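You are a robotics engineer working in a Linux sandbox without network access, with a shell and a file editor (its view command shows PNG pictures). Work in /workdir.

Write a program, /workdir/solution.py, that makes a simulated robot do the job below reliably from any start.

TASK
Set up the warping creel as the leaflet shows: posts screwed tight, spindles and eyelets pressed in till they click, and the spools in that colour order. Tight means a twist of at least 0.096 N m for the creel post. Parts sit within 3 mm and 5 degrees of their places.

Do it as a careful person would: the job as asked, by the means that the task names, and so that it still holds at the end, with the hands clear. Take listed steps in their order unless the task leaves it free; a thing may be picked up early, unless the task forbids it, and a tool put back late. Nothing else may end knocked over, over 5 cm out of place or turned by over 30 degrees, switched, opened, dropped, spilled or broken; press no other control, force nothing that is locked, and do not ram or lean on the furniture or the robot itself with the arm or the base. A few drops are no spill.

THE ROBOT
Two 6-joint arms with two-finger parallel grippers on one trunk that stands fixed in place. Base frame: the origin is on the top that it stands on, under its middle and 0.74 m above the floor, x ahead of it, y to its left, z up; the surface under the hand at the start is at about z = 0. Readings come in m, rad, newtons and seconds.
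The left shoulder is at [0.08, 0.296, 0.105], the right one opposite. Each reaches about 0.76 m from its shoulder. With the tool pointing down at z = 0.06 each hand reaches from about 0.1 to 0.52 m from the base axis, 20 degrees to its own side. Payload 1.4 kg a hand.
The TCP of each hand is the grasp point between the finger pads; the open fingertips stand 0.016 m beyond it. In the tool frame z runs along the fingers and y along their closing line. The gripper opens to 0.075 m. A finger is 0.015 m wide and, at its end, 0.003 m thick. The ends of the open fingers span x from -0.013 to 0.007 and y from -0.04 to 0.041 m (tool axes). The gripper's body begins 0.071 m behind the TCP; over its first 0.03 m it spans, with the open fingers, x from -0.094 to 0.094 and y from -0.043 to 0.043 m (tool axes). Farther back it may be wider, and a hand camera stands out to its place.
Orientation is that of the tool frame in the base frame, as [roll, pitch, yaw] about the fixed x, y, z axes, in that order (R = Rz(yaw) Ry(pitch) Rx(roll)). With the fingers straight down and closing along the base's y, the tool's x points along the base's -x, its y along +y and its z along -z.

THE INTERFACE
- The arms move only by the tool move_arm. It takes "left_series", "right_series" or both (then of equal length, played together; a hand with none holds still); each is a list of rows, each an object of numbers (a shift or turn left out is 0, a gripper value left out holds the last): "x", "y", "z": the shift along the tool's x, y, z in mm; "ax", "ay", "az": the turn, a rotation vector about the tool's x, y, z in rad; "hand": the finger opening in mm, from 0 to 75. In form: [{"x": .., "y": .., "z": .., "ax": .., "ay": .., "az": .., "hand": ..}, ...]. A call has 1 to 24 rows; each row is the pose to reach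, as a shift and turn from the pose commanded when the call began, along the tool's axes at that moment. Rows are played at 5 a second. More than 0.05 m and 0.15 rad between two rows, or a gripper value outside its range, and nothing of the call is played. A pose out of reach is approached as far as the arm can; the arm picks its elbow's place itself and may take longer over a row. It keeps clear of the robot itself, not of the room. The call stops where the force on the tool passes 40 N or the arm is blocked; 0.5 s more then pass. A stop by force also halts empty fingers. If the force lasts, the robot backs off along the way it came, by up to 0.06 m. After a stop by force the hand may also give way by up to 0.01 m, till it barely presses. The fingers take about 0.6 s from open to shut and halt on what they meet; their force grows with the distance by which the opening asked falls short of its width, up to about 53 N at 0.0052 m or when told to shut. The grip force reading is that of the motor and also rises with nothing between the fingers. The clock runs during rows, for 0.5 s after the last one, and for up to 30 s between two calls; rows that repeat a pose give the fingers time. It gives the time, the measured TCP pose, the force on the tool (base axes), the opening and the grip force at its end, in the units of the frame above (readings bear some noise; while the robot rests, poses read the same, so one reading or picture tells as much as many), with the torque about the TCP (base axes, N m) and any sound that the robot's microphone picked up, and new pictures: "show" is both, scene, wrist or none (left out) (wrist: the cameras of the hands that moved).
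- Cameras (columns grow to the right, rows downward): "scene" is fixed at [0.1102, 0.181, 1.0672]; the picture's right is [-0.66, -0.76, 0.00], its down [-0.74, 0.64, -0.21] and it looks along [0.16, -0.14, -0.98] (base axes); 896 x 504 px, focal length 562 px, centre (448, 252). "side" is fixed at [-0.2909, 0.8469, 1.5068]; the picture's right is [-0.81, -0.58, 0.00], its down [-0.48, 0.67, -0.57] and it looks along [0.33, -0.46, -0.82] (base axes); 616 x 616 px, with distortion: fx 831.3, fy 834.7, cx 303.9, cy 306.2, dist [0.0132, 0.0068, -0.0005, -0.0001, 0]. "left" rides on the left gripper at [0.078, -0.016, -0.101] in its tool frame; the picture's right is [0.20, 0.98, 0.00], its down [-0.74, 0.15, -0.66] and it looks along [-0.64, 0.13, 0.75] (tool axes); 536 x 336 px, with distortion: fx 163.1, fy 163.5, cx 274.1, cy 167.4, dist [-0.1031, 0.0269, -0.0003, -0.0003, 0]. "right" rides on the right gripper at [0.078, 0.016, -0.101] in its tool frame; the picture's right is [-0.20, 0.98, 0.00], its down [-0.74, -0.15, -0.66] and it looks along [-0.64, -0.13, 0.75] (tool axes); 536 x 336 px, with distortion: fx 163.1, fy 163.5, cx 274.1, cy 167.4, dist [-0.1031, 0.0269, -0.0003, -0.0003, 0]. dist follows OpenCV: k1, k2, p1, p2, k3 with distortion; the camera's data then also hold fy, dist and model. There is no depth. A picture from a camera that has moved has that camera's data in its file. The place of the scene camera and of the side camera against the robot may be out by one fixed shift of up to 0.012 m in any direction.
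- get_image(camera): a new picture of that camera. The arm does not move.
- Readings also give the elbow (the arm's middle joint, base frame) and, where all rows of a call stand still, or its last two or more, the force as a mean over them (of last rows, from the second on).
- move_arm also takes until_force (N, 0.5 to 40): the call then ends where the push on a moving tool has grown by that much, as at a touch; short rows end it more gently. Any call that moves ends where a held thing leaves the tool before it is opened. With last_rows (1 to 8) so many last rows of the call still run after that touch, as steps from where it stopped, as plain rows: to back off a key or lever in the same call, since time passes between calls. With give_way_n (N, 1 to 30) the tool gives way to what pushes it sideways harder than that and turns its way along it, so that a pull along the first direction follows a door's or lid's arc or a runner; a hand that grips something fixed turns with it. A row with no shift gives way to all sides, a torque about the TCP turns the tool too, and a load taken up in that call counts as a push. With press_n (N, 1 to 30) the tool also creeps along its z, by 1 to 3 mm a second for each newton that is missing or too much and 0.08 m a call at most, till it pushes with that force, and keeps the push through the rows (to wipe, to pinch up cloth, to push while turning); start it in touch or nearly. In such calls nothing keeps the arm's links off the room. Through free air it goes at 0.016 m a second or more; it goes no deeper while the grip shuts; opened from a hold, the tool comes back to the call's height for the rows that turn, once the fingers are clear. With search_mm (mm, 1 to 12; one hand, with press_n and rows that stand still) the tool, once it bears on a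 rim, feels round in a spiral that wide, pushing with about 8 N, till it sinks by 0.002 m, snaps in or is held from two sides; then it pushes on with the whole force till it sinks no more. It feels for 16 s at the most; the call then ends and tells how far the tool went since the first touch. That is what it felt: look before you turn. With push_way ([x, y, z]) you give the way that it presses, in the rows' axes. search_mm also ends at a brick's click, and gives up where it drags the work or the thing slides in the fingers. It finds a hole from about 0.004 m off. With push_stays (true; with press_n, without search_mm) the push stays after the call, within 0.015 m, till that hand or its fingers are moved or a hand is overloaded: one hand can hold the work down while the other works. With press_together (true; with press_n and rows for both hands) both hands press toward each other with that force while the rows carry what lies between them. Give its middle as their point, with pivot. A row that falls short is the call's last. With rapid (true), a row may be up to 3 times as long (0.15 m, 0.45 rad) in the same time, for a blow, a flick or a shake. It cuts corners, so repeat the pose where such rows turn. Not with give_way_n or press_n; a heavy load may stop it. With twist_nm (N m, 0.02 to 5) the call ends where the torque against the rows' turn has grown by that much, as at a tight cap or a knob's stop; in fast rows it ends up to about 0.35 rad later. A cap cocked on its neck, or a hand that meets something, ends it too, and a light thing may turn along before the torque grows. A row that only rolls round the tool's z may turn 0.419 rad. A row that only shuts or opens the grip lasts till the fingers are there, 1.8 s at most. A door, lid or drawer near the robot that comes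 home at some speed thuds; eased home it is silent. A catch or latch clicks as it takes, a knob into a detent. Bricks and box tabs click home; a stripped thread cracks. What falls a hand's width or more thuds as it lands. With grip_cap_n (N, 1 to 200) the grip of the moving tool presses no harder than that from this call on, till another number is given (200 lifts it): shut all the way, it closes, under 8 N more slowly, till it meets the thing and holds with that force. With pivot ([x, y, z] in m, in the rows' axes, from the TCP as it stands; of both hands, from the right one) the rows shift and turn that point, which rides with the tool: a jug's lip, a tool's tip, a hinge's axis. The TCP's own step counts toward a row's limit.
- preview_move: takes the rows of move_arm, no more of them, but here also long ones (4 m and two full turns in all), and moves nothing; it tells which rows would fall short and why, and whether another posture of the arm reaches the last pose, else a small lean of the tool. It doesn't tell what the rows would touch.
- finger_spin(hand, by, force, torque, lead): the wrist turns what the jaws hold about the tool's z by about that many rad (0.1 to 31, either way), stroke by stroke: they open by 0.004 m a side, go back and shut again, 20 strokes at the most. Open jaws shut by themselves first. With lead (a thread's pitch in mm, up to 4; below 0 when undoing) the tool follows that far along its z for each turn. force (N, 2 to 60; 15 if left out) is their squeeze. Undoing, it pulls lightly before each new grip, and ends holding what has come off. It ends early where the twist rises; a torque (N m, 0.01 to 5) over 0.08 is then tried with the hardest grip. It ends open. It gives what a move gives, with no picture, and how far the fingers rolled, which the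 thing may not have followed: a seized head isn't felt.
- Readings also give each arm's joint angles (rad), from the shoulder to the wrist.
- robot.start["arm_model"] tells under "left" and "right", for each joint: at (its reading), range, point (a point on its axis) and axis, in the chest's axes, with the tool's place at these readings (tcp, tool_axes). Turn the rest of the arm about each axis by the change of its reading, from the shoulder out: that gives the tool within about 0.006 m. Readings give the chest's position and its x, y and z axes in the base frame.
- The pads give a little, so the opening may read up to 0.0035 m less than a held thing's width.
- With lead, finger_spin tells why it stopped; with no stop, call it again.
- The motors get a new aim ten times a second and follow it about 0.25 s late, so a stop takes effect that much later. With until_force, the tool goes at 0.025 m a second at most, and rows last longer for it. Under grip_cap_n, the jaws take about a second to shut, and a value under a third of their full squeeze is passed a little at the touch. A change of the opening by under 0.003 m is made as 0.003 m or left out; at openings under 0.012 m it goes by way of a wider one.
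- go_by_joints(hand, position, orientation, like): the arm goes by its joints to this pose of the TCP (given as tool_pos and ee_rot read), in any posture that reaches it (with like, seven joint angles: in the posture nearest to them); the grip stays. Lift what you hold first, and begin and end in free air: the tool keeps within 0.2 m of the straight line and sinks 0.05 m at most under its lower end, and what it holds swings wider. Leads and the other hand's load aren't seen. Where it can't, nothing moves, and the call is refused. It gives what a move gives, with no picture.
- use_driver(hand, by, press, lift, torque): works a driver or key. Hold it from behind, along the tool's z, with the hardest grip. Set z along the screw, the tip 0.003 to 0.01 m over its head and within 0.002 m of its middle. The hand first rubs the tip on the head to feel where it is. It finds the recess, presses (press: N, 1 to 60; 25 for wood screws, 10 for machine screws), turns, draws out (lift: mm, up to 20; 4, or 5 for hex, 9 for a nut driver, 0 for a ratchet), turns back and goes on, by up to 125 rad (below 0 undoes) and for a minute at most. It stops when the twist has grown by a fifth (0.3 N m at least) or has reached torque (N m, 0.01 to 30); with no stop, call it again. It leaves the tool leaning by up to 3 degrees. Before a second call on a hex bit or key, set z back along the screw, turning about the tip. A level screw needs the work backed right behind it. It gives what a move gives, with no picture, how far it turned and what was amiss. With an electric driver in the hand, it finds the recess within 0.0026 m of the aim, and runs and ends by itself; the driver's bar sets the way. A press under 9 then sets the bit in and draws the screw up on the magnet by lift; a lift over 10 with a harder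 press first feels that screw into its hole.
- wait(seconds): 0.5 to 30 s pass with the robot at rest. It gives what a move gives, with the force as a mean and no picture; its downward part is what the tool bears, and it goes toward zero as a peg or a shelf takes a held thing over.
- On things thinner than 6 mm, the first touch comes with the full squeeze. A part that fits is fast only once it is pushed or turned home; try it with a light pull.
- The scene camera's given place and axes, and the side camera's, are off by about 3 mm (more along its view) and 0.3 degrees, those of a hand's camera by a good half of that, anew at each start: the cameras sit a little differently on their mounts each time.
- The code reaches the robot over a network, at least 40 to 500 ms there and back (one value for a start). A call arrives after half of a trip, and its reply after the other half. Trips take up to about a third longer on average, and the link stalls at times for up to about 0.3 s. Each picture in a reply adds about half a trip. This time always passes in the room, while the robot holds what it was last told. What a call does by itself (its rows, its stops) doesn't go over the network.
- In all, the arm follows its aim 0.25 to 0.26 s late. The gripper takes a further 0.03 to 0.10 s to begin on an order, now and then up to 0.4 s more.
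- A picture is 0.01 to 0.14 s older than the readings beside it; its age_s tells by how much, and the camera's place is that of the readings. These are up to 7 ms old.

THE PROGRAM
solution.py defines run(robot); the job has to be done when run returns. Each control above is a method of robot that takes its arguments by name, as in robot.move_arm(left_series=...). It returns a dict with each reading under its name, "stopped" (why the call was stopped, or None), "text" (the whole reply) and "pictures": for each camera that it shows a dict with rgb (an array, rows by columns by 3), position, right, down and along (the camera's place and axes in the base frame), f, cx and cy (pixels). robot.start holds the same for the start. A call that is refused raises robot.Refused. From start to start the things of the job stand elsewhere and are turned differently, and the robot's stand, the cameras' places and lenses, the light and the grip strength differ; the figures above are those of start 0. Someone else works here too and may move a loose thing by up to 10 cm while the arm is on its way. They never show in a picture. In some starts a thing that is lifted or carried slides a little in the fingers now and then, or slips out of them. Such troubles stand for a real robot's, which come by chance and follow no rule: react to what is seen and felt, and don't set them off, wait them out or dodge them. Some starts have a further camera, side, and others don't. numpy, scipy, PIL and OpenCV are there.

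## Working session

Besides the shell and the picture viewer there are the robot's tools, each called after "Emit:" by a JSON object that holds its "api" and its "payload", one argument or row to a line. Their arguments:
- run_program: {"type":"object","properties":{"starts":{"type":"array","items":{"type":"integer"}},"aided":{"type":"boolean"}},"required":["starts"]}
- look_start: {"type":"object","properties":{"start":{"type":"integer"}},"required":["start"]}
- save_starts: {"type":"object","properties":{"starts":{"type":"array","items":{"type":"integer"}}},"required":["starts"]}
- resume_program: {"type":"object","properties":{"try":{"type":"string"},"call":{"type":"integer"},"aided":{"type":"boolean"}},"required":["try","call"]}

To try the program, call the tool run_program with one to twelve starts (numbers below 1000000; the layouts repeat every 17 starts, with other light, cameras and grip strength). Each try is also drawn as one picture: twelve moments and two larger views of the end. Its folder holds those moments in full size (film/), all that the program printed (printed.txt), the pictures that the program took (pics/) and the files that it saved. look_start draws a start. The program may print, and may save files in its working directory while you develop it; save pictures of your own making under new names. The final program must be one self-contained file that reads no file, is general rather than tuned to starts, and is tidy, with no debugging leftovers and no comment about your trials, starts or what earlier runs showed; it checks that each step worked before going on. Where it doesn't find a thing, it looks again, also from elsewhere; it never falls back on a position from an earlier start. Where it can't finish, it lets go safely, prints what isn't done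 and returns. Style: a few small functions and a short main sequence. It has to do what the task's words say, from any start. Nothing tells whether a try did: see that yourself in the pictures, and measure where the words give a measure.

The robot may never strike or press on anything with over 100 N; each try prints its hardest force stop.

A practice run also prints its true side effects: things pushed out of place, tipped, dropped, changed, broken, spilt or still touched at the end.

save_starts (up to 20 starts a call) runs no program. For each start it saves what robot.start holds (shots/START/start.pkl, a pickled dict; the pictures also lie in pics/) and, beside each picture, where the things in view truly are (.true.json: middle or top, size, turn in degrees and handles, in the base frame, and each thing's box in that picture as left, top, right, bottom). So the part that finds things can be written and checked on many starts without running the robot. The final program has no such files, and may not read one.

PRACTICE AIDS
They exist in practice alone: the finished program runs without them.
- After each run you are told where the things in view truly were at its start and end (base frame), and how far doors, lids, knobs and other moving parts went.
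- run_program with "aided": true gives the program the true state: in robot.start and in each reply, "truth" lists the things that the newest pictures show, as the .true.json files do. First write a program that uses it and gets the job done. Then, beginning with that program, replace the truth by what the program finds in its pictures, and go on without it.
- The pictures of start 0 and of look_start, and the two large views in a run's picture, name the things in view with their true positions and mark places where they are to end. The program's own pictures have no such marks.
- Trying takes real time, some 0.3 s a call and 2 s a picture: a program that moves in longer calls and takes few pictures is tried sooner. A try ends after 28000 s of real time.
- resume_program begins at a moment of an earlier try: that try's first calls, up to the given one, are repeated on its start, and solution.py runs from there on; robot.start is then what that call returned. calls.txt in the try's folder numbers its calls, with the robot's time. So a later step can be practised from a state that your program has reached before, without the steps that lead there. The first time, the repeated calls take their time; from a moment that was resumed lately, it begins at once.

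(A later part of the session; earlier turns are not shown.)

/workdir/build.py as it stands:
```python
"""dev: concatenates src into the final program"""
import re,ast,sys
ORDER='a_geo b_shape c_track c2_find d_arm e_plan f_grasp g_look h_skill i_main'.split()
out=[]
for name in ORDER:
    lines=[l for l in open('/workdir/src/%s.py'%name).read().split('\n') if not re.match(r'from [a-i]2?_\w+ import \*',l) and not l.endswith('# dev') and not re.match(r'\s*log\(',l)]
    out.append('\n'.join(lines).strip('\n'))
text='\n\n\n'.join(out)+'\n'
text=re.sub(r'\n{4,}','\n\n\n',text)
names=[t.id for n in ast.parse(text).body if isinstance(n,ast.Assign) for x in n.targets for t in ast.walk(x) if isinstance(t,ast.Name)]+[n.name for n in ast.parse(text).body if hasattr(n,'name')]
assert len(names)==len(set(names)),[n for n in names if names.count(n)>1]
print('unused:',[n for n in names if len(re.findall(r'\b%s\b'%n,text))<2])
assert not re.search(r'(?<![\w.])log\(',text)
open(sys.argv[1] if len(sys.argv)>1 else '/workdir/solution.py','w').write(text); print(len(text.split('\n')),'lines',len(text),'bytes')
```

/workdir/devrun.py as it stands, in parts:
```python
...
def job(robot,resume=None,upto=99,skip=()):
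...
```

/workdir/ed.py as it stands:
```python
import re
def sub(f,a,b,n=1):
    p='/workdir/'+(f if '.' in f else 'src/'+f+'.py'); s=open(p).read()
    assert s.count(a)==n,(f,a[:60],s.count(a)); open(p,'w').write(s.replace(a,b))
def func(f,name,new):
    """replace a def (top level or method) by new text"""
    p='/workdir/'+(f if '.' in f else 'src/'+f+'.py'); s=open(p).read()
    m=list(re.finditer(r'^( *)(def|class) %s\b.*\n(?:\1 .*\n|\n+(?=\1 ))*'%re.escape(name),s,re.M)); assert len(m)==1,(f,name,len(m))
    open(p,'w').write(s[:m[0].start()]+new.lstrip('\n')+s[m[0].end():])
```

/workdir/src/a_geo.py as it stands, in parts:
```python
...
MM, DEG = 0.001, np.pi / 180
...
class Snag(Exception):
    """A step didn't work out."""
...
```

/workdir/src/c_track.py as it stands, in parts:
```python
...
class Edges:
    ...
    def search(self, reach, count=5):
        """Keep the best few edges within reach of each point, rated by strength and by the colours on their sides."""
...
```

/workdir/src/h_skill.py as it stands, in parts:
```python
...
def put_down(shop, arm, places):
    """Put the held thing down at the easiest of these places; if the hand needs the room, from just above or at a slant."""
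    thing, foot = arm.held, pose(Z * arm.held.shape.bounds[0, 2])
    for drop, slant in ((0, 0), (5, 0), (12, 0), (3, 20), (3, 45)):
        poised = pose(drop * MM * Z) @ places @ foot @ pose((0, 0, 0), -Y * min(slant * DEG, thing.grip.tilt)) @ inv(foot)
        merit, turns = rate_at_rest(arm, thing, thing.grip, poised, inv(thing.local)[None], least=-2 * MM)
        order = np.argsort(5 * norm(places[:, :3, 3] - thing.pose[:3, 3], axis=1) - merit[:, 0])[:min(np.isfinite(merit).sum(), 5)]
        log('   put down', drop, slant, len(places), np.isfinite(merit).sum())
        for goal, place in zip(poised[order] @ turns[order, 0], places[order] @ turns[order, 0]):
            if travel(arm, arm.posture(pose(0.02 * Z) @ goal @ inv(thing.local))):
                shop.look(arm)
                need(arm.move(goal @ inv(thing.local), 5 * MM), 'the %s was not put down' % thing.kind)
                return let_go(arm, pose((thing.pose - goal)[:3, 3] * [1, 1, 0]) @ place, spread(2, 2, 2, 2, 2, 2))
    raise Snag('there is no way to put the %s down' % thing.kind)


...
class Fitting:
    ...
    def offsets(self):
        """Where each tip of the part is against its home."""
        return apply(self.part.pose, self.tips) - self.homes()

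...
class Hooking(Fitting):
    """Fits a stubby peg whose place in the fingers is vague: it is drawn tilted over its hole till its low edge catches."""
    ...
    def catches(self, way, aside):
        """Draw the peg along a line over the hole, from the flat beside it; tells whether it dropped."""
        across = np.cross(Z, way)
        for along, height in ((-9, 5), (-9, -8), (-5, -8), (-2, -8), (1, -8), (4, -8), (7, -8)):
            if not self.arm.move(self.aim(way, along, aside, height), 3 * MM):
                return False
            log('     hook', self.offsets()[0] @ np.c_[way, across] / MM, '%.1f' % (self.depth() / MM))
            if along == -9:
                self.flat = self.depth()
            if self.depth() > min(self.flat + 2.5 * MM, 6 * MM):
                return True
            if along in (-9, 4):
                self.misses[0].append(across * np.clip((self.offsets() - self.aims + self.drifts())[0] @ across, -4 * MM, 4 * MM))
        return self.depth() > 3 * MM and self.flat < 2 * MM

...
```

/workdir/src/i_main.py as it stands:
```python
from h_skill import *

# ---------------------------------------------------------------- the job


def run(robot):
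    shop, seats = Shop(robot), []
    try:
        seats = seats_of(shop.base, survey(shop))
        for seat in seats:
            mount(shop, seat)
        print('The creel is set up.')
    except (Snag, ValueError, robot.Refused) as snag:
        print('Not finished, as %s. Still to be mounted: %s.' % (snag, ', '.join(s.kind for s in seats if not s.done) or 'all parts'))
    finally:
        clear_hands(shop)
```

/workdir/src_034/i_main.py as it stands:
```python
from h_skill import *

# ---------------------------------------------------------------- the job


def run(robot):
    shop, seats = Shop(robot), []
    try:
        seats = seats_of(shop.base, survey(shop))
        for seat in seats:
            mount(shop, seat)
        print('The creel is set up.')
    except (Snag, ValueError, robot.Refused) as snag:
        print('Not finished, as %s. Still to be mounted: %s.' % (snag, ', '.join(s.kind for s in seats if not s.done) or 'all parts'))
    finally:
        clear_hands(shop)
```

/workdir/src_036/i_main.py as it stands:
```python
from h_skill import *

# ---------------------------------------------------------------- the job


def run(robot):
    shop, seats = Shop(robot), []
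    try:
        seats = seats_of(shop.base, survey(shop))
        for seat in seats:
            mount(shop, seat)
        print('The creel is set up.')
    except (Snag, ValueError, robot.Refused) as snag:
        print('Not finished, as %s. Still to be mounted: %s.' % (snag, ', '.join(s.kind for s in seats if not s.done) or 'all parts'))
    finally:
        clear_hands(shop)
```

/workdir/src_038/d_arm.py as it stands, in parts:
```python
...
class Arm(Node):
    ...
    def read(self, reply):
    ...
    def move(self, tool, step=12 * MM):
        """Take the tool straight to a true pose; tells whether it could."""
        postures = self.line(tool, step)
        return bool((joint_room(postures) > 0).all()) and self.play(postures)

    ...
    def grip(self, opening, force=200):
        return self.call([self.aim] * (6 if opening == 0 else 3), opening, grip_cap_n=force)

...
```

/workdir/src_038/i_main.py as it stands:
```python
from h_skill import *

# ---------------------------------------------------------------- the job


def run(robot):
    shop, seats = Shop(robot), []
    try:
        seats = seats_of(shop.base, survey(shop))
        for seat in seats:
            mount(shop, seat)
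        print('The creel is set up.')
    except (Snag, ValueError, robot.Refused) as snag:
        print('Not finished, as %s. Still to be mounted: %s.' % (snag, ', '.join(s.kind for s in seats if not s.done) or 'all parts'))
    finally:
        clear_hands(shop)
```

```bash
cd /workdir; cat t20.py; cat > t28.py <<'EOF'
import re,glob,numpy as np
rows=[]
for f in sorted(glob.glob('runs/03[4-7]*/log.txt')+glob.glob('runs/04*/log.txt')):
    cur=[];hold=None
    L=open(f).read().split('\n')
    for i,l in enumerate(L):
        m=re.search(r'hook \[\s*(\S+)\s+(\S+?)\s*\] (\S+)',l)
        if 'in hand' in l: hold=l.split('in hand')[1]
        if m:
            cur.append([float(x) for x in m.groups()])
            nxt=L[i+1]
            m2=re.search(r'hook \[\s*(\S+)\s+(\S+?)\s*\] (\S+)',nxt)
            if not m2 or (float(m2.group(3))<-3 and len(cur)>1):
                caught='eased' in nxt
                ok=caught and any('down' in x for x in L[i+2:i+7] if 'hook' not in x) and not any('hook' in x for x in L[i+2:i+4])
                rows.append((f.split('/')[1],len(cur),cur[-1],cur[1][2] if len(cur)>1 else 0,caught,ok,hold)); cur=[]
for r in rows:
    if not r[5]: print(r)
print(len(rows),sum(r[5] for r in rows))
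a=np.array([r[2][0] for r in rows if r[5]]); print(np.percentile(a,[0,5,25,50,75,95,100]))
print(np.bincount([r[1] for r in rows if r[5]]))
EOF
python t28.py
```

```text
import glob,re,sys
for d in sorted(glob.glob('/workdir/runs/%s_start*'%sys.argv[1])):
    print('==',d[-7:]); line=''
    for l in open(d+'/log.txt'):
        w=l[10:].strip(); nums=re.findall(r'-?\d+\.?\d*',w)
        if w.startswith('eyelet ['): print(line); line=l[:4]+' '+('L' if 'left' in w else 'R')+(' rest' if 'rest' in w else ''); on=1
        if not line: continue
        if w.startswith('gripped'): line+=' g'+nums[0]
        if w.startswith('hover'): line+=' H(%s %s %s)'%(nums[5],nums[7],nums[9])
        if w.startswith('hook'):
            line+=' %s'%nums[2] if float(nums[2])>-3.5 else ' |%s:'%nums[1]
        if w.startswith('eased'): line+=' E%.1f'%(14-float(nums[2]))
        if w.startswith('sink'): line+=' s%.1f'%(14-float(nums[2]))
        if w.startswith('down'): line+=' D%.1f'%(14-float(nums[2]))
        if w.startswith('seated'): line+=' S%s'%nums[2]
        if 'snap' in w: line+=' snap'
        if w.startswith('SNAG') and 'click' not in w: line+=' '+w
    print(line)
('034_start74', 7, [7.1, -3.1, -0.5], -1.4, False, False, ' [   2.5    0.1   10.7    0.  -101.9    0.1]')
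('034_start75', 7, [2.9, -1.2, 0.6], -0.8, False, False, ' [  3.7  -0.3  10.7  -0.  -89.9  -0.1]')
('034_start77', 7, [-0.8, -1.1, -2.5], -1.7, False, False, ' [   5.6   -0.2   14.4   -0.  -115.1   -0.1]')
('034_start77', 5, [-2.7, 1.4, 2.1], -1.5, True, False, ' [   5.6   -0.2   14.4   -0.  -115.1   -0.1]')
('034_start77', 14, [-0.8, 1.8, -0.7], -1.9, False, False, ' [   5.6   -0.2   14.4   -0.  -115.1   -0.1]')
('034_start77', 7, [0.4, -4.4, -2.5], -1.6, False, False, ' [   5.6   -0.2   14.4   -0.  -115.1   -0.1]')
('034_start77', 7, [3.1, 1.3, 3.9], 0.4, True, False, ' [   6.9   -0.3   15.    -0.  -114.3   -0.1]')
('034_start77', 7, [3.7, 2.4, 3.4], 0.5, True, False, ' [   6.9   -0.3   15.    -0.  -114.3   -0.1]')
('034_start77', 7, [2.6, 2.3, 4.3], 1.4, True, False, ' [   6.9   -0.3   15.    -0.  -114.3   -0.1]')
('034_start77', 7, [6.2, 4.8, 4.3], 2.0, True, False, ' [   6.9   -0.3   15.    -0.  -114.3   -0.1]')
('034_start77', 7, [-2.0, -0.2, 3.0], 3.0, True, False, ' [   6.9   -0.3   15.    -0.  -114.3   -0.1]')
('034_start77', 14, [4.7, 3.7, -0.6], -0.0, False, False, ' [  3.6  -0.    7.8   0.  -88.6   0. ]')
('034_start78', 35, [2.1, -2.9, 2.5], 0.0, False, False, ' [  2.8  -0.    6.9   0.  -96.    0. ]')
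('034_start79', 7, [6.9, -2.1, -0.5], -0.8, False, False, ' [  3.    0.    8.3  -0.  -96.2   0. ]')
('034_start79', 14, [5.1, 0.4, -1.0], -0.1, False, False, ' [  2.7   0.1   7.2   0.  -89.1   0. ]')
('034_start80', 7, [0.5, -0.1, 1.9], 0.1, False, False, ' [   0.2   -0.    17.7    0.  -155.8    0. ]')
('034_start80', 7, [1.6, 1.1, 0.4], 0.0, False, False, ' [   0.2   -0.    17.7    0.  -155.8    0. ]')
('034_start80', 7, [7.5, -0.0, 3.4], 2.5, True, False, ' [   3.3    0.3   11.6    0.  -111.2    0.2]')
('034_start80', 7, [6.0, 5.0, 3.8], 3.2, True, False, ' [   3.3    0.3   11.6    0.  -111.2    0.2]')
('034_start82', 2, [-10.6, -0.2, -1.4], -1.4, False, False, ' [ -7.1  -0.1  15.2  -0.  134.2   0.1]')
('034_start82', 7, [5.3, 1.3, -1.2], 0.3, False, False, ' [   3.6   -0.    15.3   -0.  -110.2   -0. ]')
('034_start82', 7, [6.4, 3.3, -1.1], 0.5, False, False, ' [   3.6   -0.    15.3   -0.  -110.2   -0. ]')
('034_start82', 7, [5.3, -1.3, -1.3], -0.4, False, False, ' [   3.6   -0.    15.3   -0.  -110.2   -0. ]')
('034_start82', 7, [5.5, 4.9, -1.2], 0.7, False, False, ' [   3.6   -0.    15.3   -0.  -110.2   -0. ]')
('034_start82', 7, [6.0, -2.9, -0.9], -0.1, False, False, ' [   3.6   -0.    15.3   -0.  -110.2   -0. ]')
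('034_start83', 7, [0.8, -0.2, 0.9], -0.8, False, False, ' [   2.     0.1   19.2   -0.  -152.     0. ]')
('036_start84', 7, [-0.8, -1.3, 2.5], 3.4, False, False, ' [   3.5   -0.1   12.7   -0.  -105.9   -0.1]')
('036_start85', 14, [0.6, 1.9, 0.0], -3.0, True, False, ' [  2.1  -0.1   9.1   0.  -94.9   0. ]')
('036_start85', 13, [-0.9, 3.1, 0.3], -2.9, True, False, ' [  2.1  -0.1   9.1   0.  -94.9   0. ]')
('036_start85', 7, [-1.4, -5.8, -0.6], -2.4, False, False, ' [  2.1  -0.1   9.1   0.  -94.9   0. ]')
('036_start85', 7, [3.1, -3.6, 1.3], 0.0, False, False, ' [  0.7  -0.1   9.3   0.  -97.5  -0. ]')
('036_start85', 7, [6.2, 3.8, -1.5], -1.0, False, False, ' [  0.7  -0.1   9.3   0.  -97.5  -0. ]')
('036_start87', 7, [4.8, -0.7, 1.0], 0.2, False, False, ' [   4.9    0.1    9.5   -0.  -101.8   -0. ]')
('036_start87', 7, [4.6, 0.5, -0.9], -1.5, False, False, ' [   4.9    0.1    9.5   -0.  -101.8   -0. ]')
('036_start87', 7, [4.8, -1.1, -0.2], -1.5, False, False, ' [   4.9    0.1    9.5   -0.  -101.8   -0. ]')
('036_start89', 2, [-10.9, -0.1, -4.1], -4.1, False, False, ' [   5.3   -0.4    8.3   -0.1 -110.    -0.3]')
('036_start89', 2, [-6.6, -1.0, -4.1], -4.1, False, False, ' [   5.3   -0.4    8.3   -0.1 -110.    -0.3]')
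('036_start89', 7, [1.3, 2.1, 0.0], -1.6, False, False, ' [ -5.3   0.   14.9   0.  130.7  -0.1]')
('036_start89', 7, [0.0, 5.2, -1.6], -1.6, False, False, ' [ -5.3   0.   14.9   0.  130.7  -0.1]')
('036_start92', 7, [2.1, -1.0, -2.4], -2.2, False, False, ' [   1.9   -0.1   15.2    0.  -107.    -0.1]')
('036_start92', 14, [1.2, -2.5, -2.5], -1.9, False, False, ' [   1.9   -0.1   15.2    0.  -107.    -0.1]')
('036_start92', 14, [2.2, -4.9, -2.4], -1.6, False, False, ' [   1.9   -0.1   15.2    0.  -107.    -0.1]')
('036_start93', 7, [1.3, -0.6, 1.7], -1.7, True, False, ' [   3.2   -0.1   14.2   -0.  -124.3   -0.1]')
('036_start94', 7, [-0.9, 0.2, 1.8], -0.7, False, False, ' [   3.6    0.1   19.2    0.  -134.7    0.2]')
('036_start94', 7, [1.0, -1.3, -0.6], -0.6, False, False, ' [   2.5    0.1   15.5   -0.  -129.4   -0. ]')
('036_start95', 14, [2.3, 3.4, 0.7], 1.1, False, False, ' [  2.9   0.2   7.2   0.  -93.8   0.1]')
('036_start95', 14, [3.3, 4.0, 4.5], -0.5, False, False, ' [  2.9   0.2   7.2   0.  -93.8   0.1]')
('036_start95', 7, [6.0, -2.4, -0.5], -0.5, False, False, ' [  2.9   0.2   7.2   0.  -93.8   0.1]')
('036_start95', 7, [-2.7, -1.6, -2.3], -1.7, False, False, ' [  4.1  -0.1   8.4  -0.  -86.8  -0. ]')
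('036_start95', 7, [1.4, 1.1, -0.6], -1.5, False, False, ' [  4.1  -0.1   8.4  -0.  -86.8  -0. ]')
('036_start96', 5, [1.1, -0.9, 3.4], -1.2, True, False, ' [  3.7  -0.3   7.8  -0.  -89.9  -0.1]')
('036_start96', 12, [0.5, -2.1, 1.7], -1.7, True, False, ' [  3.7  -0.3   7.8  -0.  -89.9  -0.1]')
('036_start96', 13, [1.6, -2.3, 1.7], -1.2, True, False, ' [  3.7  -0.3   7.8  -0.  -89.9  -0.1]')
('041_start91', 7, [-0.7, 0.4, 1.2], -0.3, False, False, ' [  -2.1   -0.1   18.8    0.  -162.8   -0. ]')
('041_start91', 7, [-1.6, 1.8, 0.6], -0.9, False, False, ' [  -2.1   -0.1   18.8    0.  -162.8   -0. ]')
('041_start91', 7, [-3.0, -2.9, -0.2], -0.6, False, False, ' [  -2.1   -0.1   18.8    0.  -162.8   -0. ]')
('041_start91', 7, [-3.1, 4.4, -0.8], -0.7, False, False, ' [  -2.1   -0.1   18.8    0.  -162.8   -0. ]')
('041_start91', 7, [-6.0, -4.8, -1.1], -0.7, False, False, ' [  -2.1   -0.1   18.8    0.  -162.8   -0. ]')
147 89
[-3.6  -2.5  -0.9  -0.1   0.8   2.26  7.  ]
[ 0  0  0  5 23 32 17  9  0  0  0  1  0  0  2]
```

```bash
cd /workdir; python - <<'EOF'
from ed import *
sub('h_skill','''        for along, height in ((-9, 5), (-9, -8), (-5, -8), (-2, -8), (1, -8), (4, -8), (7, -8)):
            if not self.arm.move(''','''        for along, height in [(-9, 5), (-9, -8)] + [(along, -8) for along in range(-5, 17, 3)]:
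            if along > 7 and self.offsets()[0] @ way > 4 * MM:
                break
            if not self.arm.move(''')
EOF
cat > solution.py <<'EOF'
import sys; sys.path[:0]=['/workdir']
import devrun, h_skill
_c=h_skill.Hooking.catches
state={'n':0}
def catches(self,way,aside):
    axial=abs(self.part.local[2,2])>0.85
    if state['n']==0 and axial:
        state['n']=1
        self.arm.move(self.aim(way,-9,0,5),3e-3)
        self.aims=self.offsets(); self.go(0,self.grip.entry+8e-3,5e-3)
        raise h_skill.Snag('forced')
    return _c(self,way,aside)
h_skill.Hooking.catches=catches
def run(robot): devrun.job(robot,resume='036_start91/ck10.pkl',upto=15)
EOF
```

```text
(no output)
```

Emit:
{"api": "resume_program", "payload": {
  "try": "036_start91",
  "call": 707
}}

```text
start 91: the program ran to its end; ended at 2183 s after 233 calls; force stops 0; side effects: none; picture: runs/042_start91/film.png
truly, at the start (base frame, m): warp spool middle [0.401, 0.001, 0.044], turned -87.0 degrees; warp spool middle [0.464, 0.229, 0.036], turned 173.0 degrees; warp spool middle [0.313, 0.113, 0.044], turned -124.0 degrees; warp spool middle [0.324, 0.015, 0.044], turned -70.0 degrees; guide rail middle [0.357, 0.726, 0.018], turned 0.0 degrees; creel spindle middle [0.209, 0.531, 0.011], turned -105.0 degrees; creel spindle middle [0.466, 0.611, 0.019], turned 132.0 degrees; creel spindle middle [0.436, 0.54, 0.017], turned -59.0 degrees; creel spindle middle [0.179, 0.662, 0.016], turned 150.0 degrees; creel post middle [0.402, 0.59, 0.104], turned -90.0 degrees; creel post middle [0.402, 0.66, 0.104], turned -90.0 degrees; guide eyelet middle [0.208, 0.147, 0.022], turned 148.0 degrees; guide eyelet middle [0.326, -0.043, 0.018], turned -42.0 degrees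; guide eyelet middle [0.221, -0.031, 0.025], turned -57.0 degrees; guide eyelet middle [0.254, 0.035, 0.018], turned 154.0 degrees; creel base middle [0.337, 0.35, 0.017], turned -90.0 degrees
truly, at the end (base frame, m): warp spool middle [0.337, 0.448, 0.075], turned 126.0 degrees; warp spool middle [0.338, 0.383, 0.075], turned -162.0 degrees; warp spool middle [0.34, 0.317, 0.075], turned -69.0 degrees; warp spool middle [0.34, 0.25, 0.075], turned -146.0 degrees; guide rail middle [0.339, 0.349, 0.193], turned 90.0 degrees; creel spindle middle [0.338, 0.448, 0.072], turned -66.0 degrees; creel spindle middle [0.34, 0.25, 0.072], turned 117.0 degrees; creel spindle middle [0.339, 0.316, 0.072], turned -48.0 degrees; creel spindle middle [0.339, 0.382, 0.072], turned 116.0 degrees; creel post middle [0.337, 0.491, 0.109], turned -147.0 degrees; creel post middle [0.34, 0.207, 0.109], turned -148.0 degrees; guide eyelet middle [0.339, 0.316, 0.202], turned -146.0 degrees; guide eyelet middle [0.339, 0.382, 0.202], turned -122.0 degrees; guide eyelet middle [0.34, 0.25, 0.202], turned 109.0 degrees; guide eyelet middle [0.338, 0.448, 0.202], turned -104.0 degrees; creel base middle [0.339, 0.349, 0.017], turned -89.0 degrees
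```

```bash
cd /workdir; cat runs/042_start91/log.txt | cut -c1-200; cat runs/042_start91/printed.txt
```

```text
 711 1652    locate eyelet [265.1  27.2  23.6] [ 0.9 -0.5 -0. ] 6 0.44
 716 1665    locate eyelet [268.2  25.4  19.3] [ 0.8 -0.5  0.3] 30 0.58
 716 1665    locate eyelet [339.7 -45.5  17.6] [-0.8  0.7 -0. ] 30 0.50
 716 1665    locate eyelet [234.9 -36.8  26. ] [0. 0. 1.] 22 0.65
 716 1665    locate eyelet [218.1 137.1  18.1] [ 0.9 -0.5  0. ] 16 0.41
 720 1687    locate eyelet [267.8  25.3  19.2] [ 0.9 -0.3  0.3] 23 0.56
 720 1687   eyelet [265.5  26.5  17.4] left merit 13.8 [ -9.5   0.    7.9   0.  105.    0. ] 
 724 1697    reached [-1.5  0.1 -0.7] [-1.   0.9  1.5]
 725 1700    gripped 17.7 [-1.3  0.5 -1.4  0.2 -0.3 -0.2]
 733 1718    hover 0 0 [-1.  -1.8 35.6] in hand [   3.7    0.1    9.8    0.  -107.1    0. ]
 734 1722      hook [-7.7 -1.1] -8.9
 735 1724      hook [-10.4   2.7] -1.6
 736 1726      hook [-5.1  0.5] -0.7
 737 1727      hook [-1.2  0. ] 4.7
 739 1730      eased [1.  0.7 9.6] [-1.1  0.6 -2. ] 18.3
 740 1733      sink [0.8 0.6 5.6] [-1.2  0.1 -2.4]
 741 1735    down [0.9 0.9 5.1] [-1.7  0.4 -1.5]
 745 1740    seated [ 0.  -0.   2.3 -0.   0.  -0. ] 1.090903797937185
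 753 1760    press left lean 22 [ 0.   6.5  6.   8.6 -6.5  2.2]
 754 1761     push 8 [-0.6  0.2  6.1] [-0.2  0.2  0.1  0.2 -0.4  0.2]
 755 1762     push 14 [-0.8 -2.2 10.6] [-0.   0.2  0.4  0.3 -0.6  0.1]
 756 1763    !! ['heard: snap']
 759 1767 CHECKPOINT 11 cpu 26
 764 1778    locate eyelet [340.9 -45.5  17.5] [-0.7  0.7  0. ] 25 0.60
 764 1778   eyelet [340.6 -46.3  16.9] right merit 13.7 [-9.   0.   3.5  0.  90.   0. ] 
 769 1796    reached [ 0.6  1.3 -0.3] [1.4 0.8 2.1]
 770 1798    gripped 17.7 [ 0.6  1.2 -0.8 -0.2 -0.1  0.1]
 777 1812    hover 0 0 [ 0.  -1.4 34.2] in hand [  5.   -0.1   7.9  -0.  -90.8  -0.1]
 778 1815      hook [-8.1 -2. ] -0.8
 779 1817      hook [-8.3 -1.4] -1.5
 780 1819      hook [-6.2 -0.6] -1.3
 781 1820      hook [-4.8 -0.1] -1.2
 782 1822      hook [-0.8  0. ] 3.2
 784 1826      eased [1.  0.  9.5] [-1.3 -6.  -1.5] 18.6
 785 1828      sink [-0.  -0.6  5.8] [-3.5 -6.7  0.5]
 786 1830    down [ 0.1 -0.5  5.3] [ -2.7 -11.   -2.2]
 790 1834    seated [0.  0.  5.3 0.  0.  0. ] 1.646218033133754
 797 1855    press left lean 27 [ 0.   5.8  5.8  6.6 12.  -3.3]
 798 1856     push 8 [-1.9  1.2  4.3] [-0.2  0.1  0.5  0.3  1.2 -0.7]
 799 1858     push 14 [ 0.1  1.3 11.7] [-0.3  0.1  0.7  0.3  1.4 -0.7]
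 800 1859    !! ['heard: snap']
 803 1862 CHECKPOINT 12 cpu 35
 808 1872    locate eyelet [234.3 -37.5  26. ] [0. 0. 1.] 25 0.83
 808 1872   eyelet [234.3 -37.5  25. ] left merit 13.7 [ -6.6   0.   17.8   0.  160.    0. ] 
 814 1894    reached [-0.7 -0.8  0.2] [0.7 0.8 1.6]
 815 1897    gripped 17.7 [ 1.  -1.  -0.4 -0.1  0.1  0. ]
 823 1917    hover 0 0 [ 3.2 -1.6 38.3] in hand [  -0.2   -0.2   18.4    0.  -162.7   -0.2]
 825 1922 SNAG forced 
 828 1934    put down 0 0 393 0
 828 1934    put down 5 0 393 0
 828 1934    put down 12 0 393 0
 828 1934    put down 3 20 393 0
 828 1934    put down 3 45 393 124
 840 1962    locate eyelet [220.  134.2  21.5] [ 0.9 -0.4  0.3] 16 0.43
 840 1962   eyelet [217.7 135.3  20.2] left merit 4.6 [ -8.    0.  -19.1   0.   60.    0. ] rest
 843 1975    reached [-0.5 -0.5  0.6] [-0.4 -0.3  1.9]
 844 1977    gripped 10.9 [ 0.1  0.9  0.3 -0.  -0.3 -0. ]
 846 1979    put down 0 0 1 1
 857 2004    locate eyelet [142.9  65.8   9.6] [-0.  -1.   0.3] 26 0.65
 857 2004   eyelet [142.8  68.7   9.6] left merit 13.9 [-9.2  0.   4.3  0.  95.   0. ] 
 861 2016    reached [0.2 0.  0. ] [-0.2 -0.3  2.4]
 862 2018    gripped 17.7 [-0.1  0.1 -0.3  0.  -0.3 -0. ]
 870 2037    hover 0 0 [-1.3 -0.9 36.8] in hand [  2.1  -0.2   9.6   0.  -97.7  -0.1]
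 871 2042      hook [-9.3  0.1] -5.2
 872 2044      hook [-9.3  0. ] -0.8
 873 2045      hook [-5.   1.1] -1.7
 874 2047      hook [-2.5  0.5] 3.1
 876 2051      eased [ 2.2 -0.5 11. ] [-1.9  0.4 -2.3] 18.3
 877 2053      sink [1.9 0.2 6.3] [-1.2 -1.2 -1.4]
 878 2055    down [ 2.1 -0.1  4.7] [-0.2 -1.4 -0.2]
 882 2060    seated [-0.   0.   3.5  0.  -0.1  0. ] 2
 890 2081    press left lean 26 [  0.    5.6   6.1   8.7 -10.3   3.3]
 891 2082     push 8 [-1.9 -1.3  3.8] [-0.2  0.2  0.2  0.1 -0.4  0.1]
 892 2084     push 14 [-0.9 -2.   9.3] [-0.2  0.3  0.3  0.3 -0.5  0.1]
 893 2085    !! ['heard: snap']
 896 2088 CHECKPOINT 13 cpu 65
 900 2096    locate eyelet [455.7 276.8   9.7] [-0.1  1.   0.3] 25 0.54
 900 2096   eyelet [456.1 274.4   9.9] left merit 13.8 [-9.   0.   3.5  0.  90.   0. ] 
 904 2107    reached [-1.2 -0.8 -0.7] [ 1.3 -0.9  0.9]
 905 2109    gripped 17.7 [-0.6 -1.2 -0.9  0.1  0.2 -0.1]
 913 2128    hover 0 0 [-0.9 -0.7 37.9] in hand [  2.2  -0.1   9.2   0.  -90.4  -0. ]
 914 2132      hook [-8.1 -2. ] -5.7
 915 2134      hook [-9.2 -0.9] -0.3
 916 2136      hook [-3.4 -1.1] 1.3
 917 2137      hook [0.2 0. ] 4.7
 919 2140      eased [ 0.6 -0.7  9.8] [-2.4  0.5 -2.1] 18.3
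 920 2143      sink [ 0.  -1.   6.2] [2.6 0.5 1.4]
 921 2145    down [ 0.3 -1.4  5. ] [ 0.2 -2.2  3.1]
 925 2149    seated [-0.  0.  4.  0. -0. -0.] 0.08981451312852551
 933 2171    press left lean 21 [ 0.   5.7  5.7  5.7  9.7 -3. ]
 934 2172     push 8 [-4.2  4.   0.6] [-0.3  0.3  0.2  0.3  0.7 -0.3]
 935 2174     push 14 [-2.6 -0.1  9.1] [-0.2  0.5  0.2  0.5  0.9 -0.4]
 936 2175    !! ['heard: snap']
 939 2178 CHECKPOINT 14 cpu 74
 939 2178 ALL DONE
 940 2183 end cpu 74
```

```bash
cd /workdir; python - <<'EOF'
from ed import *
sub('h_skill','((0, 0), (5, 0), (12, 0), (3, 20), (3, 45))','((0, 0), (5, 0), (12, 0), (3, 20), (3, 45), (3, 70))')
EOF
python build.py; ls runs/038_start106 runs/038_start106/film; ls runs/038_start106/pics | grep png | head -60 | tr '\n' ' '; sed -n 20,75p runs/038_start106/calls.txt | cut -c1-140; cat mont.py
```

```text
unused: []
2357 lines 122092 bytes
runs/038_start106:
calls.txt
film
film.png
pics
printed.txt
solution.py

runs/038_start106/film:
00_0s.png
01_78s.png
02_138s.png
03_224s.png
04_359s.png
05_499s.png
06_769s.png
07_955s.png
08_1184s.png
09_1462s.png
10_1656s.png
11_1972s.png
000_left.png 000_right.png 000_scene.png 000_side.png 006_scene.png 010_right.png 014_right.png 020_left.png 022_left.png 025_scene.png 028_left.png 034_left.png 037_left.png 039_left.png 043_left.png 048_left.png 054_left.png 055_right.png 057_left.png 058_right.png 062_left.png 063_right.png 066_left.png 068_right.png 077_left.png 088_left.png 098_left.png 107_left.png 117_left.png 126_left.png 135_left.png 145_left.png 148_left.png 150_left.png 153_left.png 158_left.png 161_left.png 162_right.png 164_left.png 165_right.png 169_left.png 170_right.png 173_left.png 175_right.png 182_left.png 191_left.png 200_left.png 209_left.png 218_left.png 226_left.png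 235_left.png 244_left.png 252_left.png 261_left.png 269_left.png 278_left.png 282_left.png 284_left.png 288_left.png 292_left.png 20 86.4 s move_arm
21 86.6 s get_image
22 93.9 s move_arm
23 99.9 s move_arm
24 101.0 s move_arm
25 101.2 s get_image
26 120.5 s move_arm
27 120.7 s get_image
28 125.0 s move_arm
29 125.2 s get_image
30 129.2 s move_arm
31 134.9 s move_arm
32 135.1 s get_image
33 137.7 s move_arm
34 139.8 s move_arm
35 141.8 s move_arm
36 141.9 s get_image
37 145.5 s move_arm
38 151.5 s move_arm
39 153.6 s move_arm
40 153.9 s get_image
41 154.7 s get_image
42 159.2 s move_arm
43 159.5 s get_image
44 160.3 s get_image
45 162.4 s move_arm
46 163.6 s move_arm
47 163.7 s get_image
48 164.5 s get_image
49 166.1 s move_arm
50 167.6 s move_arm
51 167.8 s get_image
52 170.5 s move_arm
53 170.7 s get_image
54 176.9 s move_arm
55 179.2 s move_arm
56 180.9 s move_arm
57 182.2 s move_arm
58 188.2 s move_arm
59 189.1 s move_arm
60 189.3 s get_image
61 191.9 s move_arm
62 193.0 s move_arm
63 195.7 s move_arm
64 200.2 s move_arm
65 204.8 s move_arm
66 206.3 s move_arm
67 210.8 s move_arm
68 215.3 s move_arm
69 215.5 s get_image
70 217.1 s move_arm
71 219.8 s move_arm
72 224.3 s move_arm
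73 228.9 s move_arm
74 230.4 s move_arm
75 234.9 s move_arm
import sys, cv2, numpy as np
def mont(files, cols, out, scale=1.0, labels=None):
    ims=[cv2.imread(f) if isinstance(f,str) else f for f in files]
    ims=[cv2.resize(i,None,fx=scale,fy=scale,interpolation=cv2.INTER_AREA if scale<1 else cv2.INTER_CUBIC) for i in ims]
    h=max(i.shape[0] for i in ims); w=max(i.shape[1] for i in ims)
    rows=(len(ims)+cols-1)//cols
    M=np.zeros((rows*h,cols*w,3),np.uint8)
    for k,i in enumerate(ims):
        r,c=divmod(k,cols); M[r*h:r*h+i.shape[0],c*w:c*w+i.shape[1]]=i
        lab=labels[k] if labels else (files[k][-30:] if isinstance(files[k],str) else str(k))
        cv2.putText(M,lab,(c*w+4,r*h+14),cv2.FONT_HERSHEY_SIMPLEX,0.45,(0,255,255),1)
    cv2.imwrite(out,M)
if __name__=='__main__':
    mont(sys.argv[4:],int(sys.argv[2]),sys.argv[1],float(sys.argv[3]))
```

```bash
cd /workdir; python mont.py v/m.png 3 0.6 runs/038_start106/pics/006_scene.png runs/038_start106/pics/025_scene.png runs/038_start106/pics/028_left.png runs/038_start106/pics/034_left.png runs/038_start106/pics/037_left.png runs/038_start106/pics/039_left.png runs/038_start106/pics/043_left.png runs/038_start106/pics/048_left.png runs/038_start106/pics/054_left.png; python mont.py v/m2.png 3 0.6 runs/038_start106/film/0[0-8]*.png; ls runs/038_start106/pics/*scene.png
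```

```text
runs/038_start106/pics/000_scene.png
runs/038_start106/pics/006_scene.png
runs/038_start106/pics/025_scene.png
runs/038_start106/pics/446_scene.png
runs/038_start106/pics/707_scene.png
```

View /workdir/v/m.png

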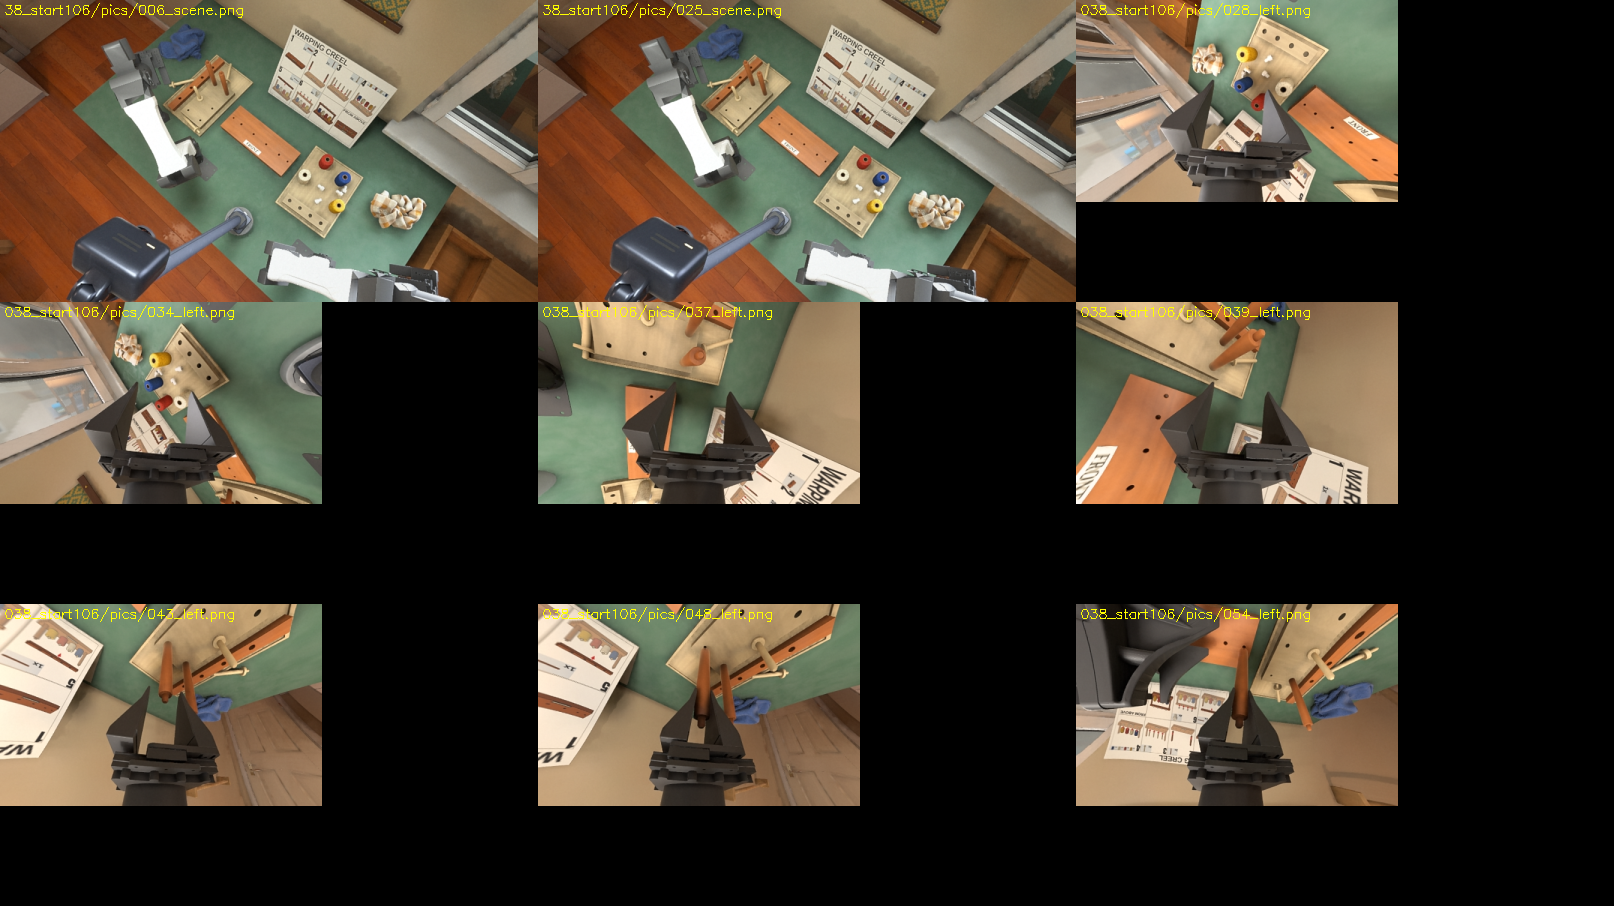

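View /workdir/v/m2.png

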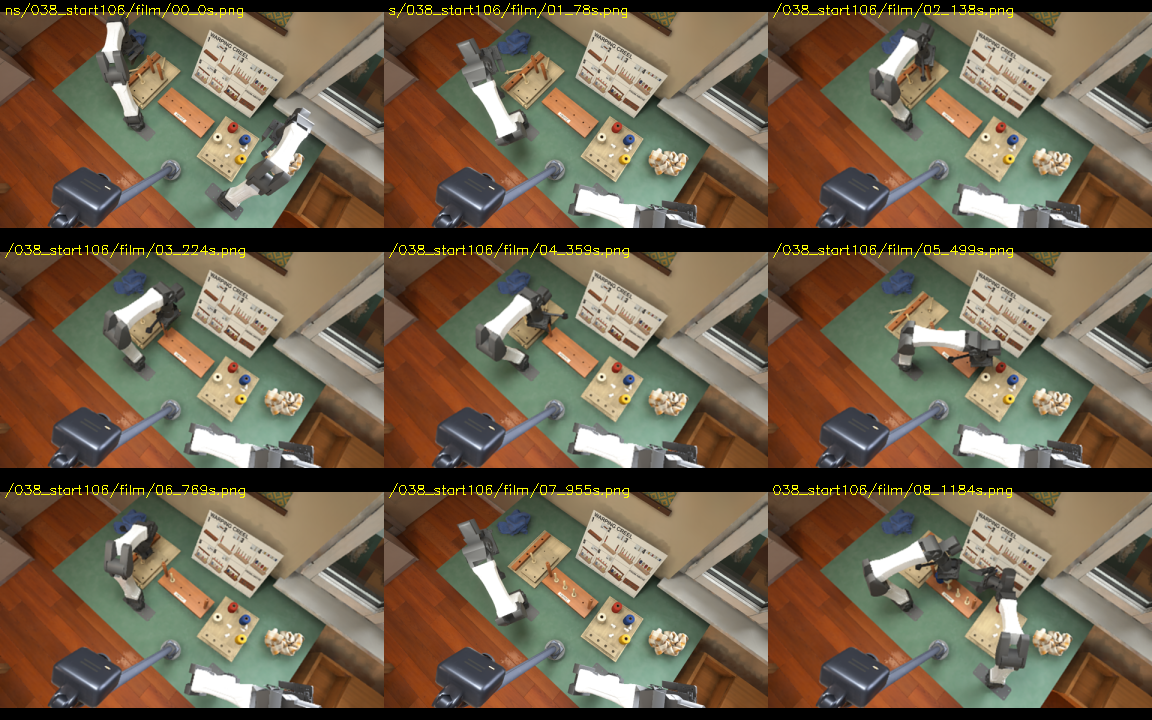

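```bash
cd /workdir; L=$(ls runs/038_start106/pics/*left.png | awk -F/ '{n=$NF+0; if(n>=278 && n<=450) print}'); echo $L | wc -w; python mont.py v/m.png 6 0.55 $L; grep -n "heard\|stop" runs/038_start106/calls.txt | head
```

```text
43
```

View /workdir/v/m.png

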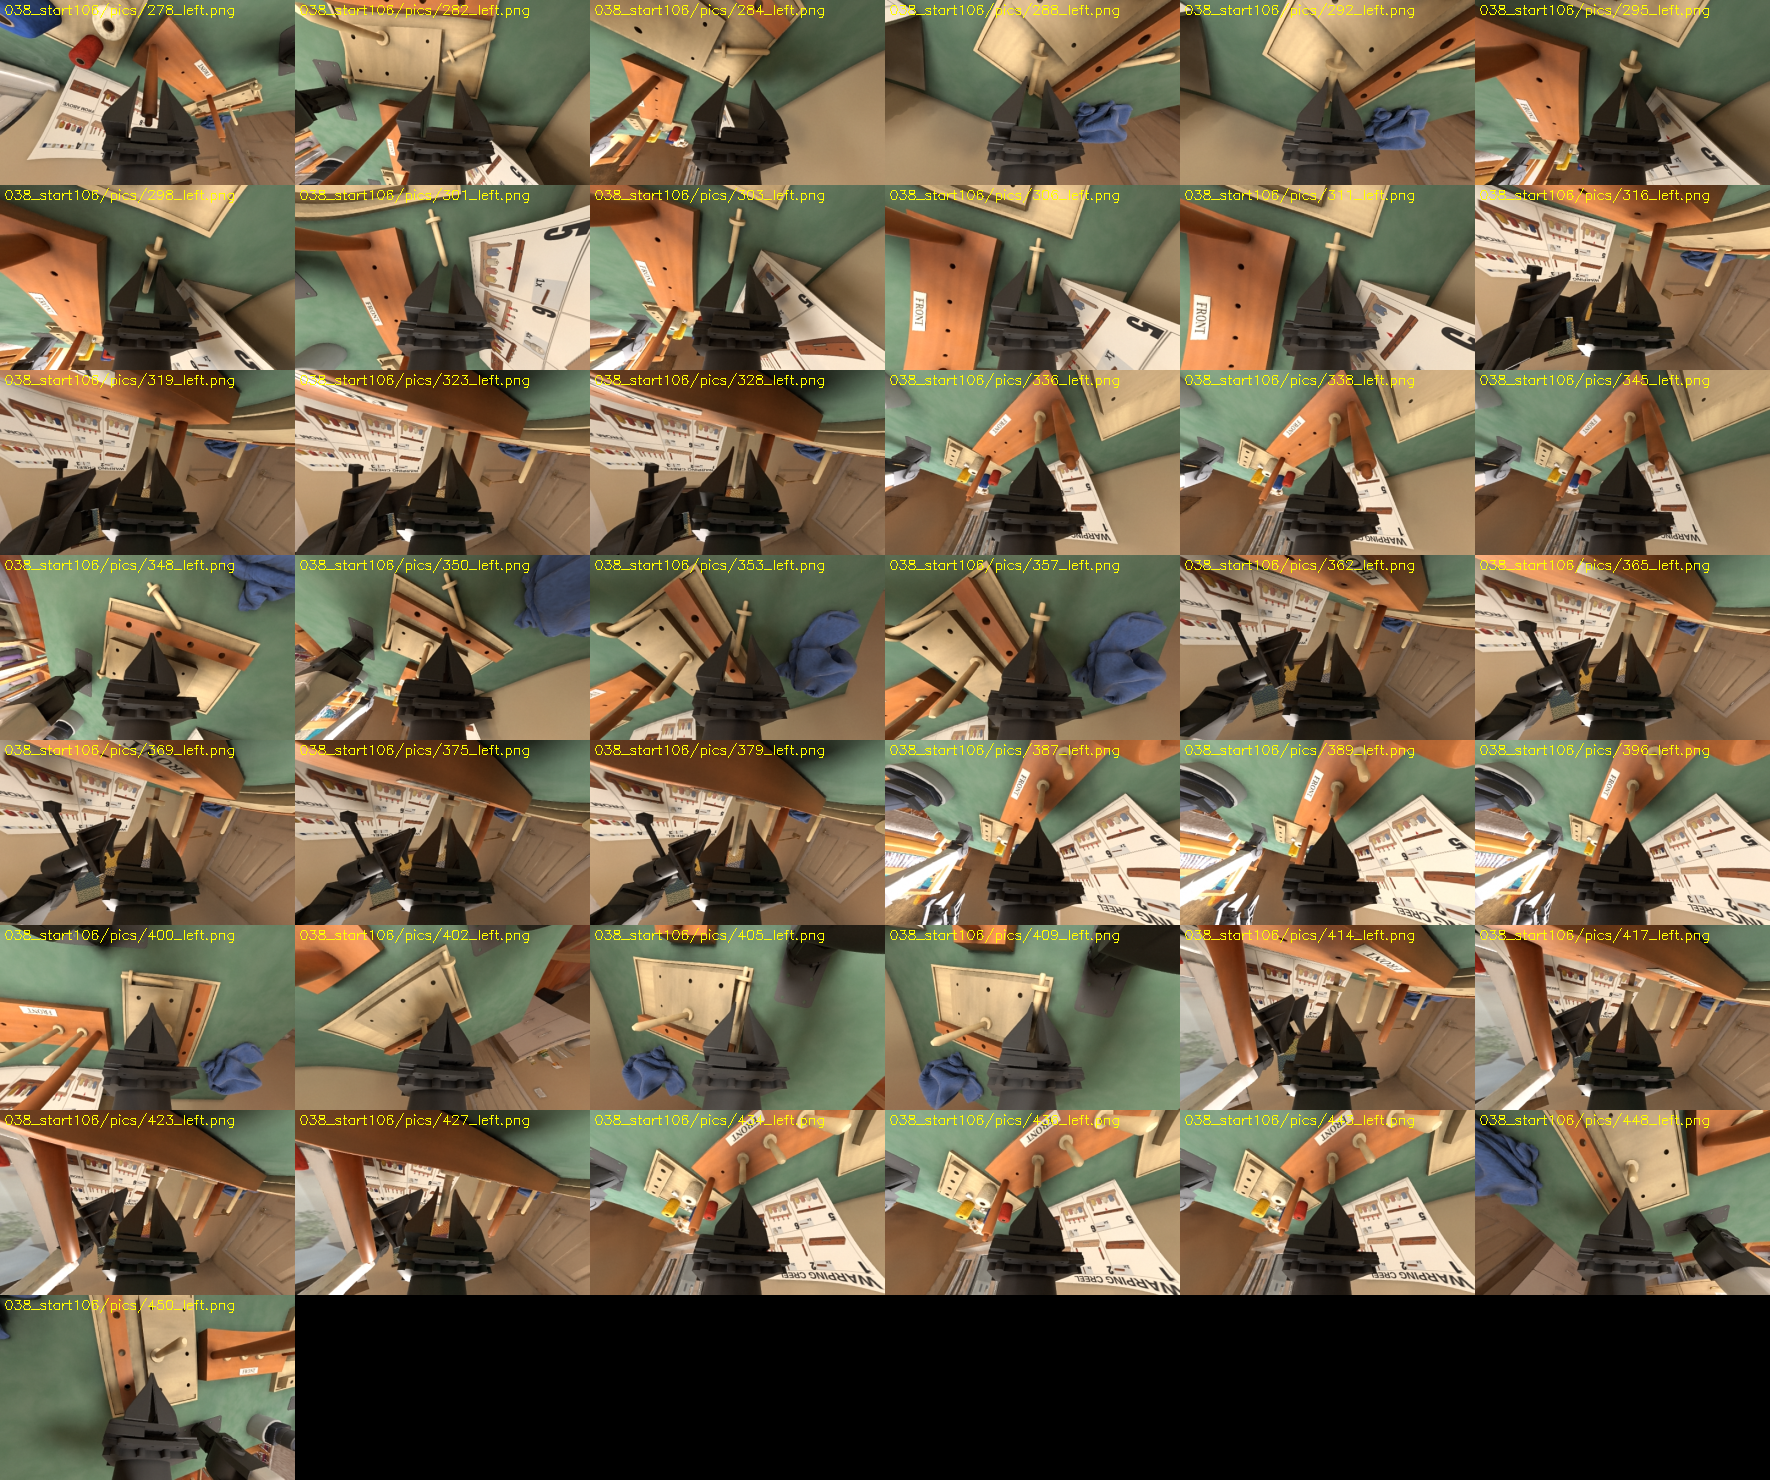

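```bash
cd /workdir; P=runs/038_start106/pics; ls $P/*right.png | awk -F/ '{n=$NF+0; if(n>=355 && n<=450) print $NF}' | tr '\n' ' '; python mont.py v/m.png 3 1.1 $P/400_left.png $P/405_left.png $P/409_left.png $P/365_left.png $P/414_left.png $P/446_scene.png; sed -n 375,395p runs/038_start106/calls.txt
```

```text
363_right.png 366_right.png 370_right.png 376_right.png 381_right.png 415_right.png 418_right.png 424_right.png 429_right.png 375 907.8 s move_arm
376 909.5 s move_arm
377 911.0 s move_arm
378 911.2 s get_image
379 911.8 s get_image
380 913.5 s move_arm
381 915.4 s move_arm
382 915.6 s get_image
383 918.1 s move_arm
384 918.3 s get_image
385 924.8 s move_arm
386 926.7 s move_arm
387 929.4 s move_arm
388 934.0 s move_arm
389 934.2 s get_image
390 937.9 s move_arm
391 938.1 s get_image
392 941.7 s move_arm
393 942.8 s move_arm
394 943.9 s move_arm
395 945.0 s move_arm
```

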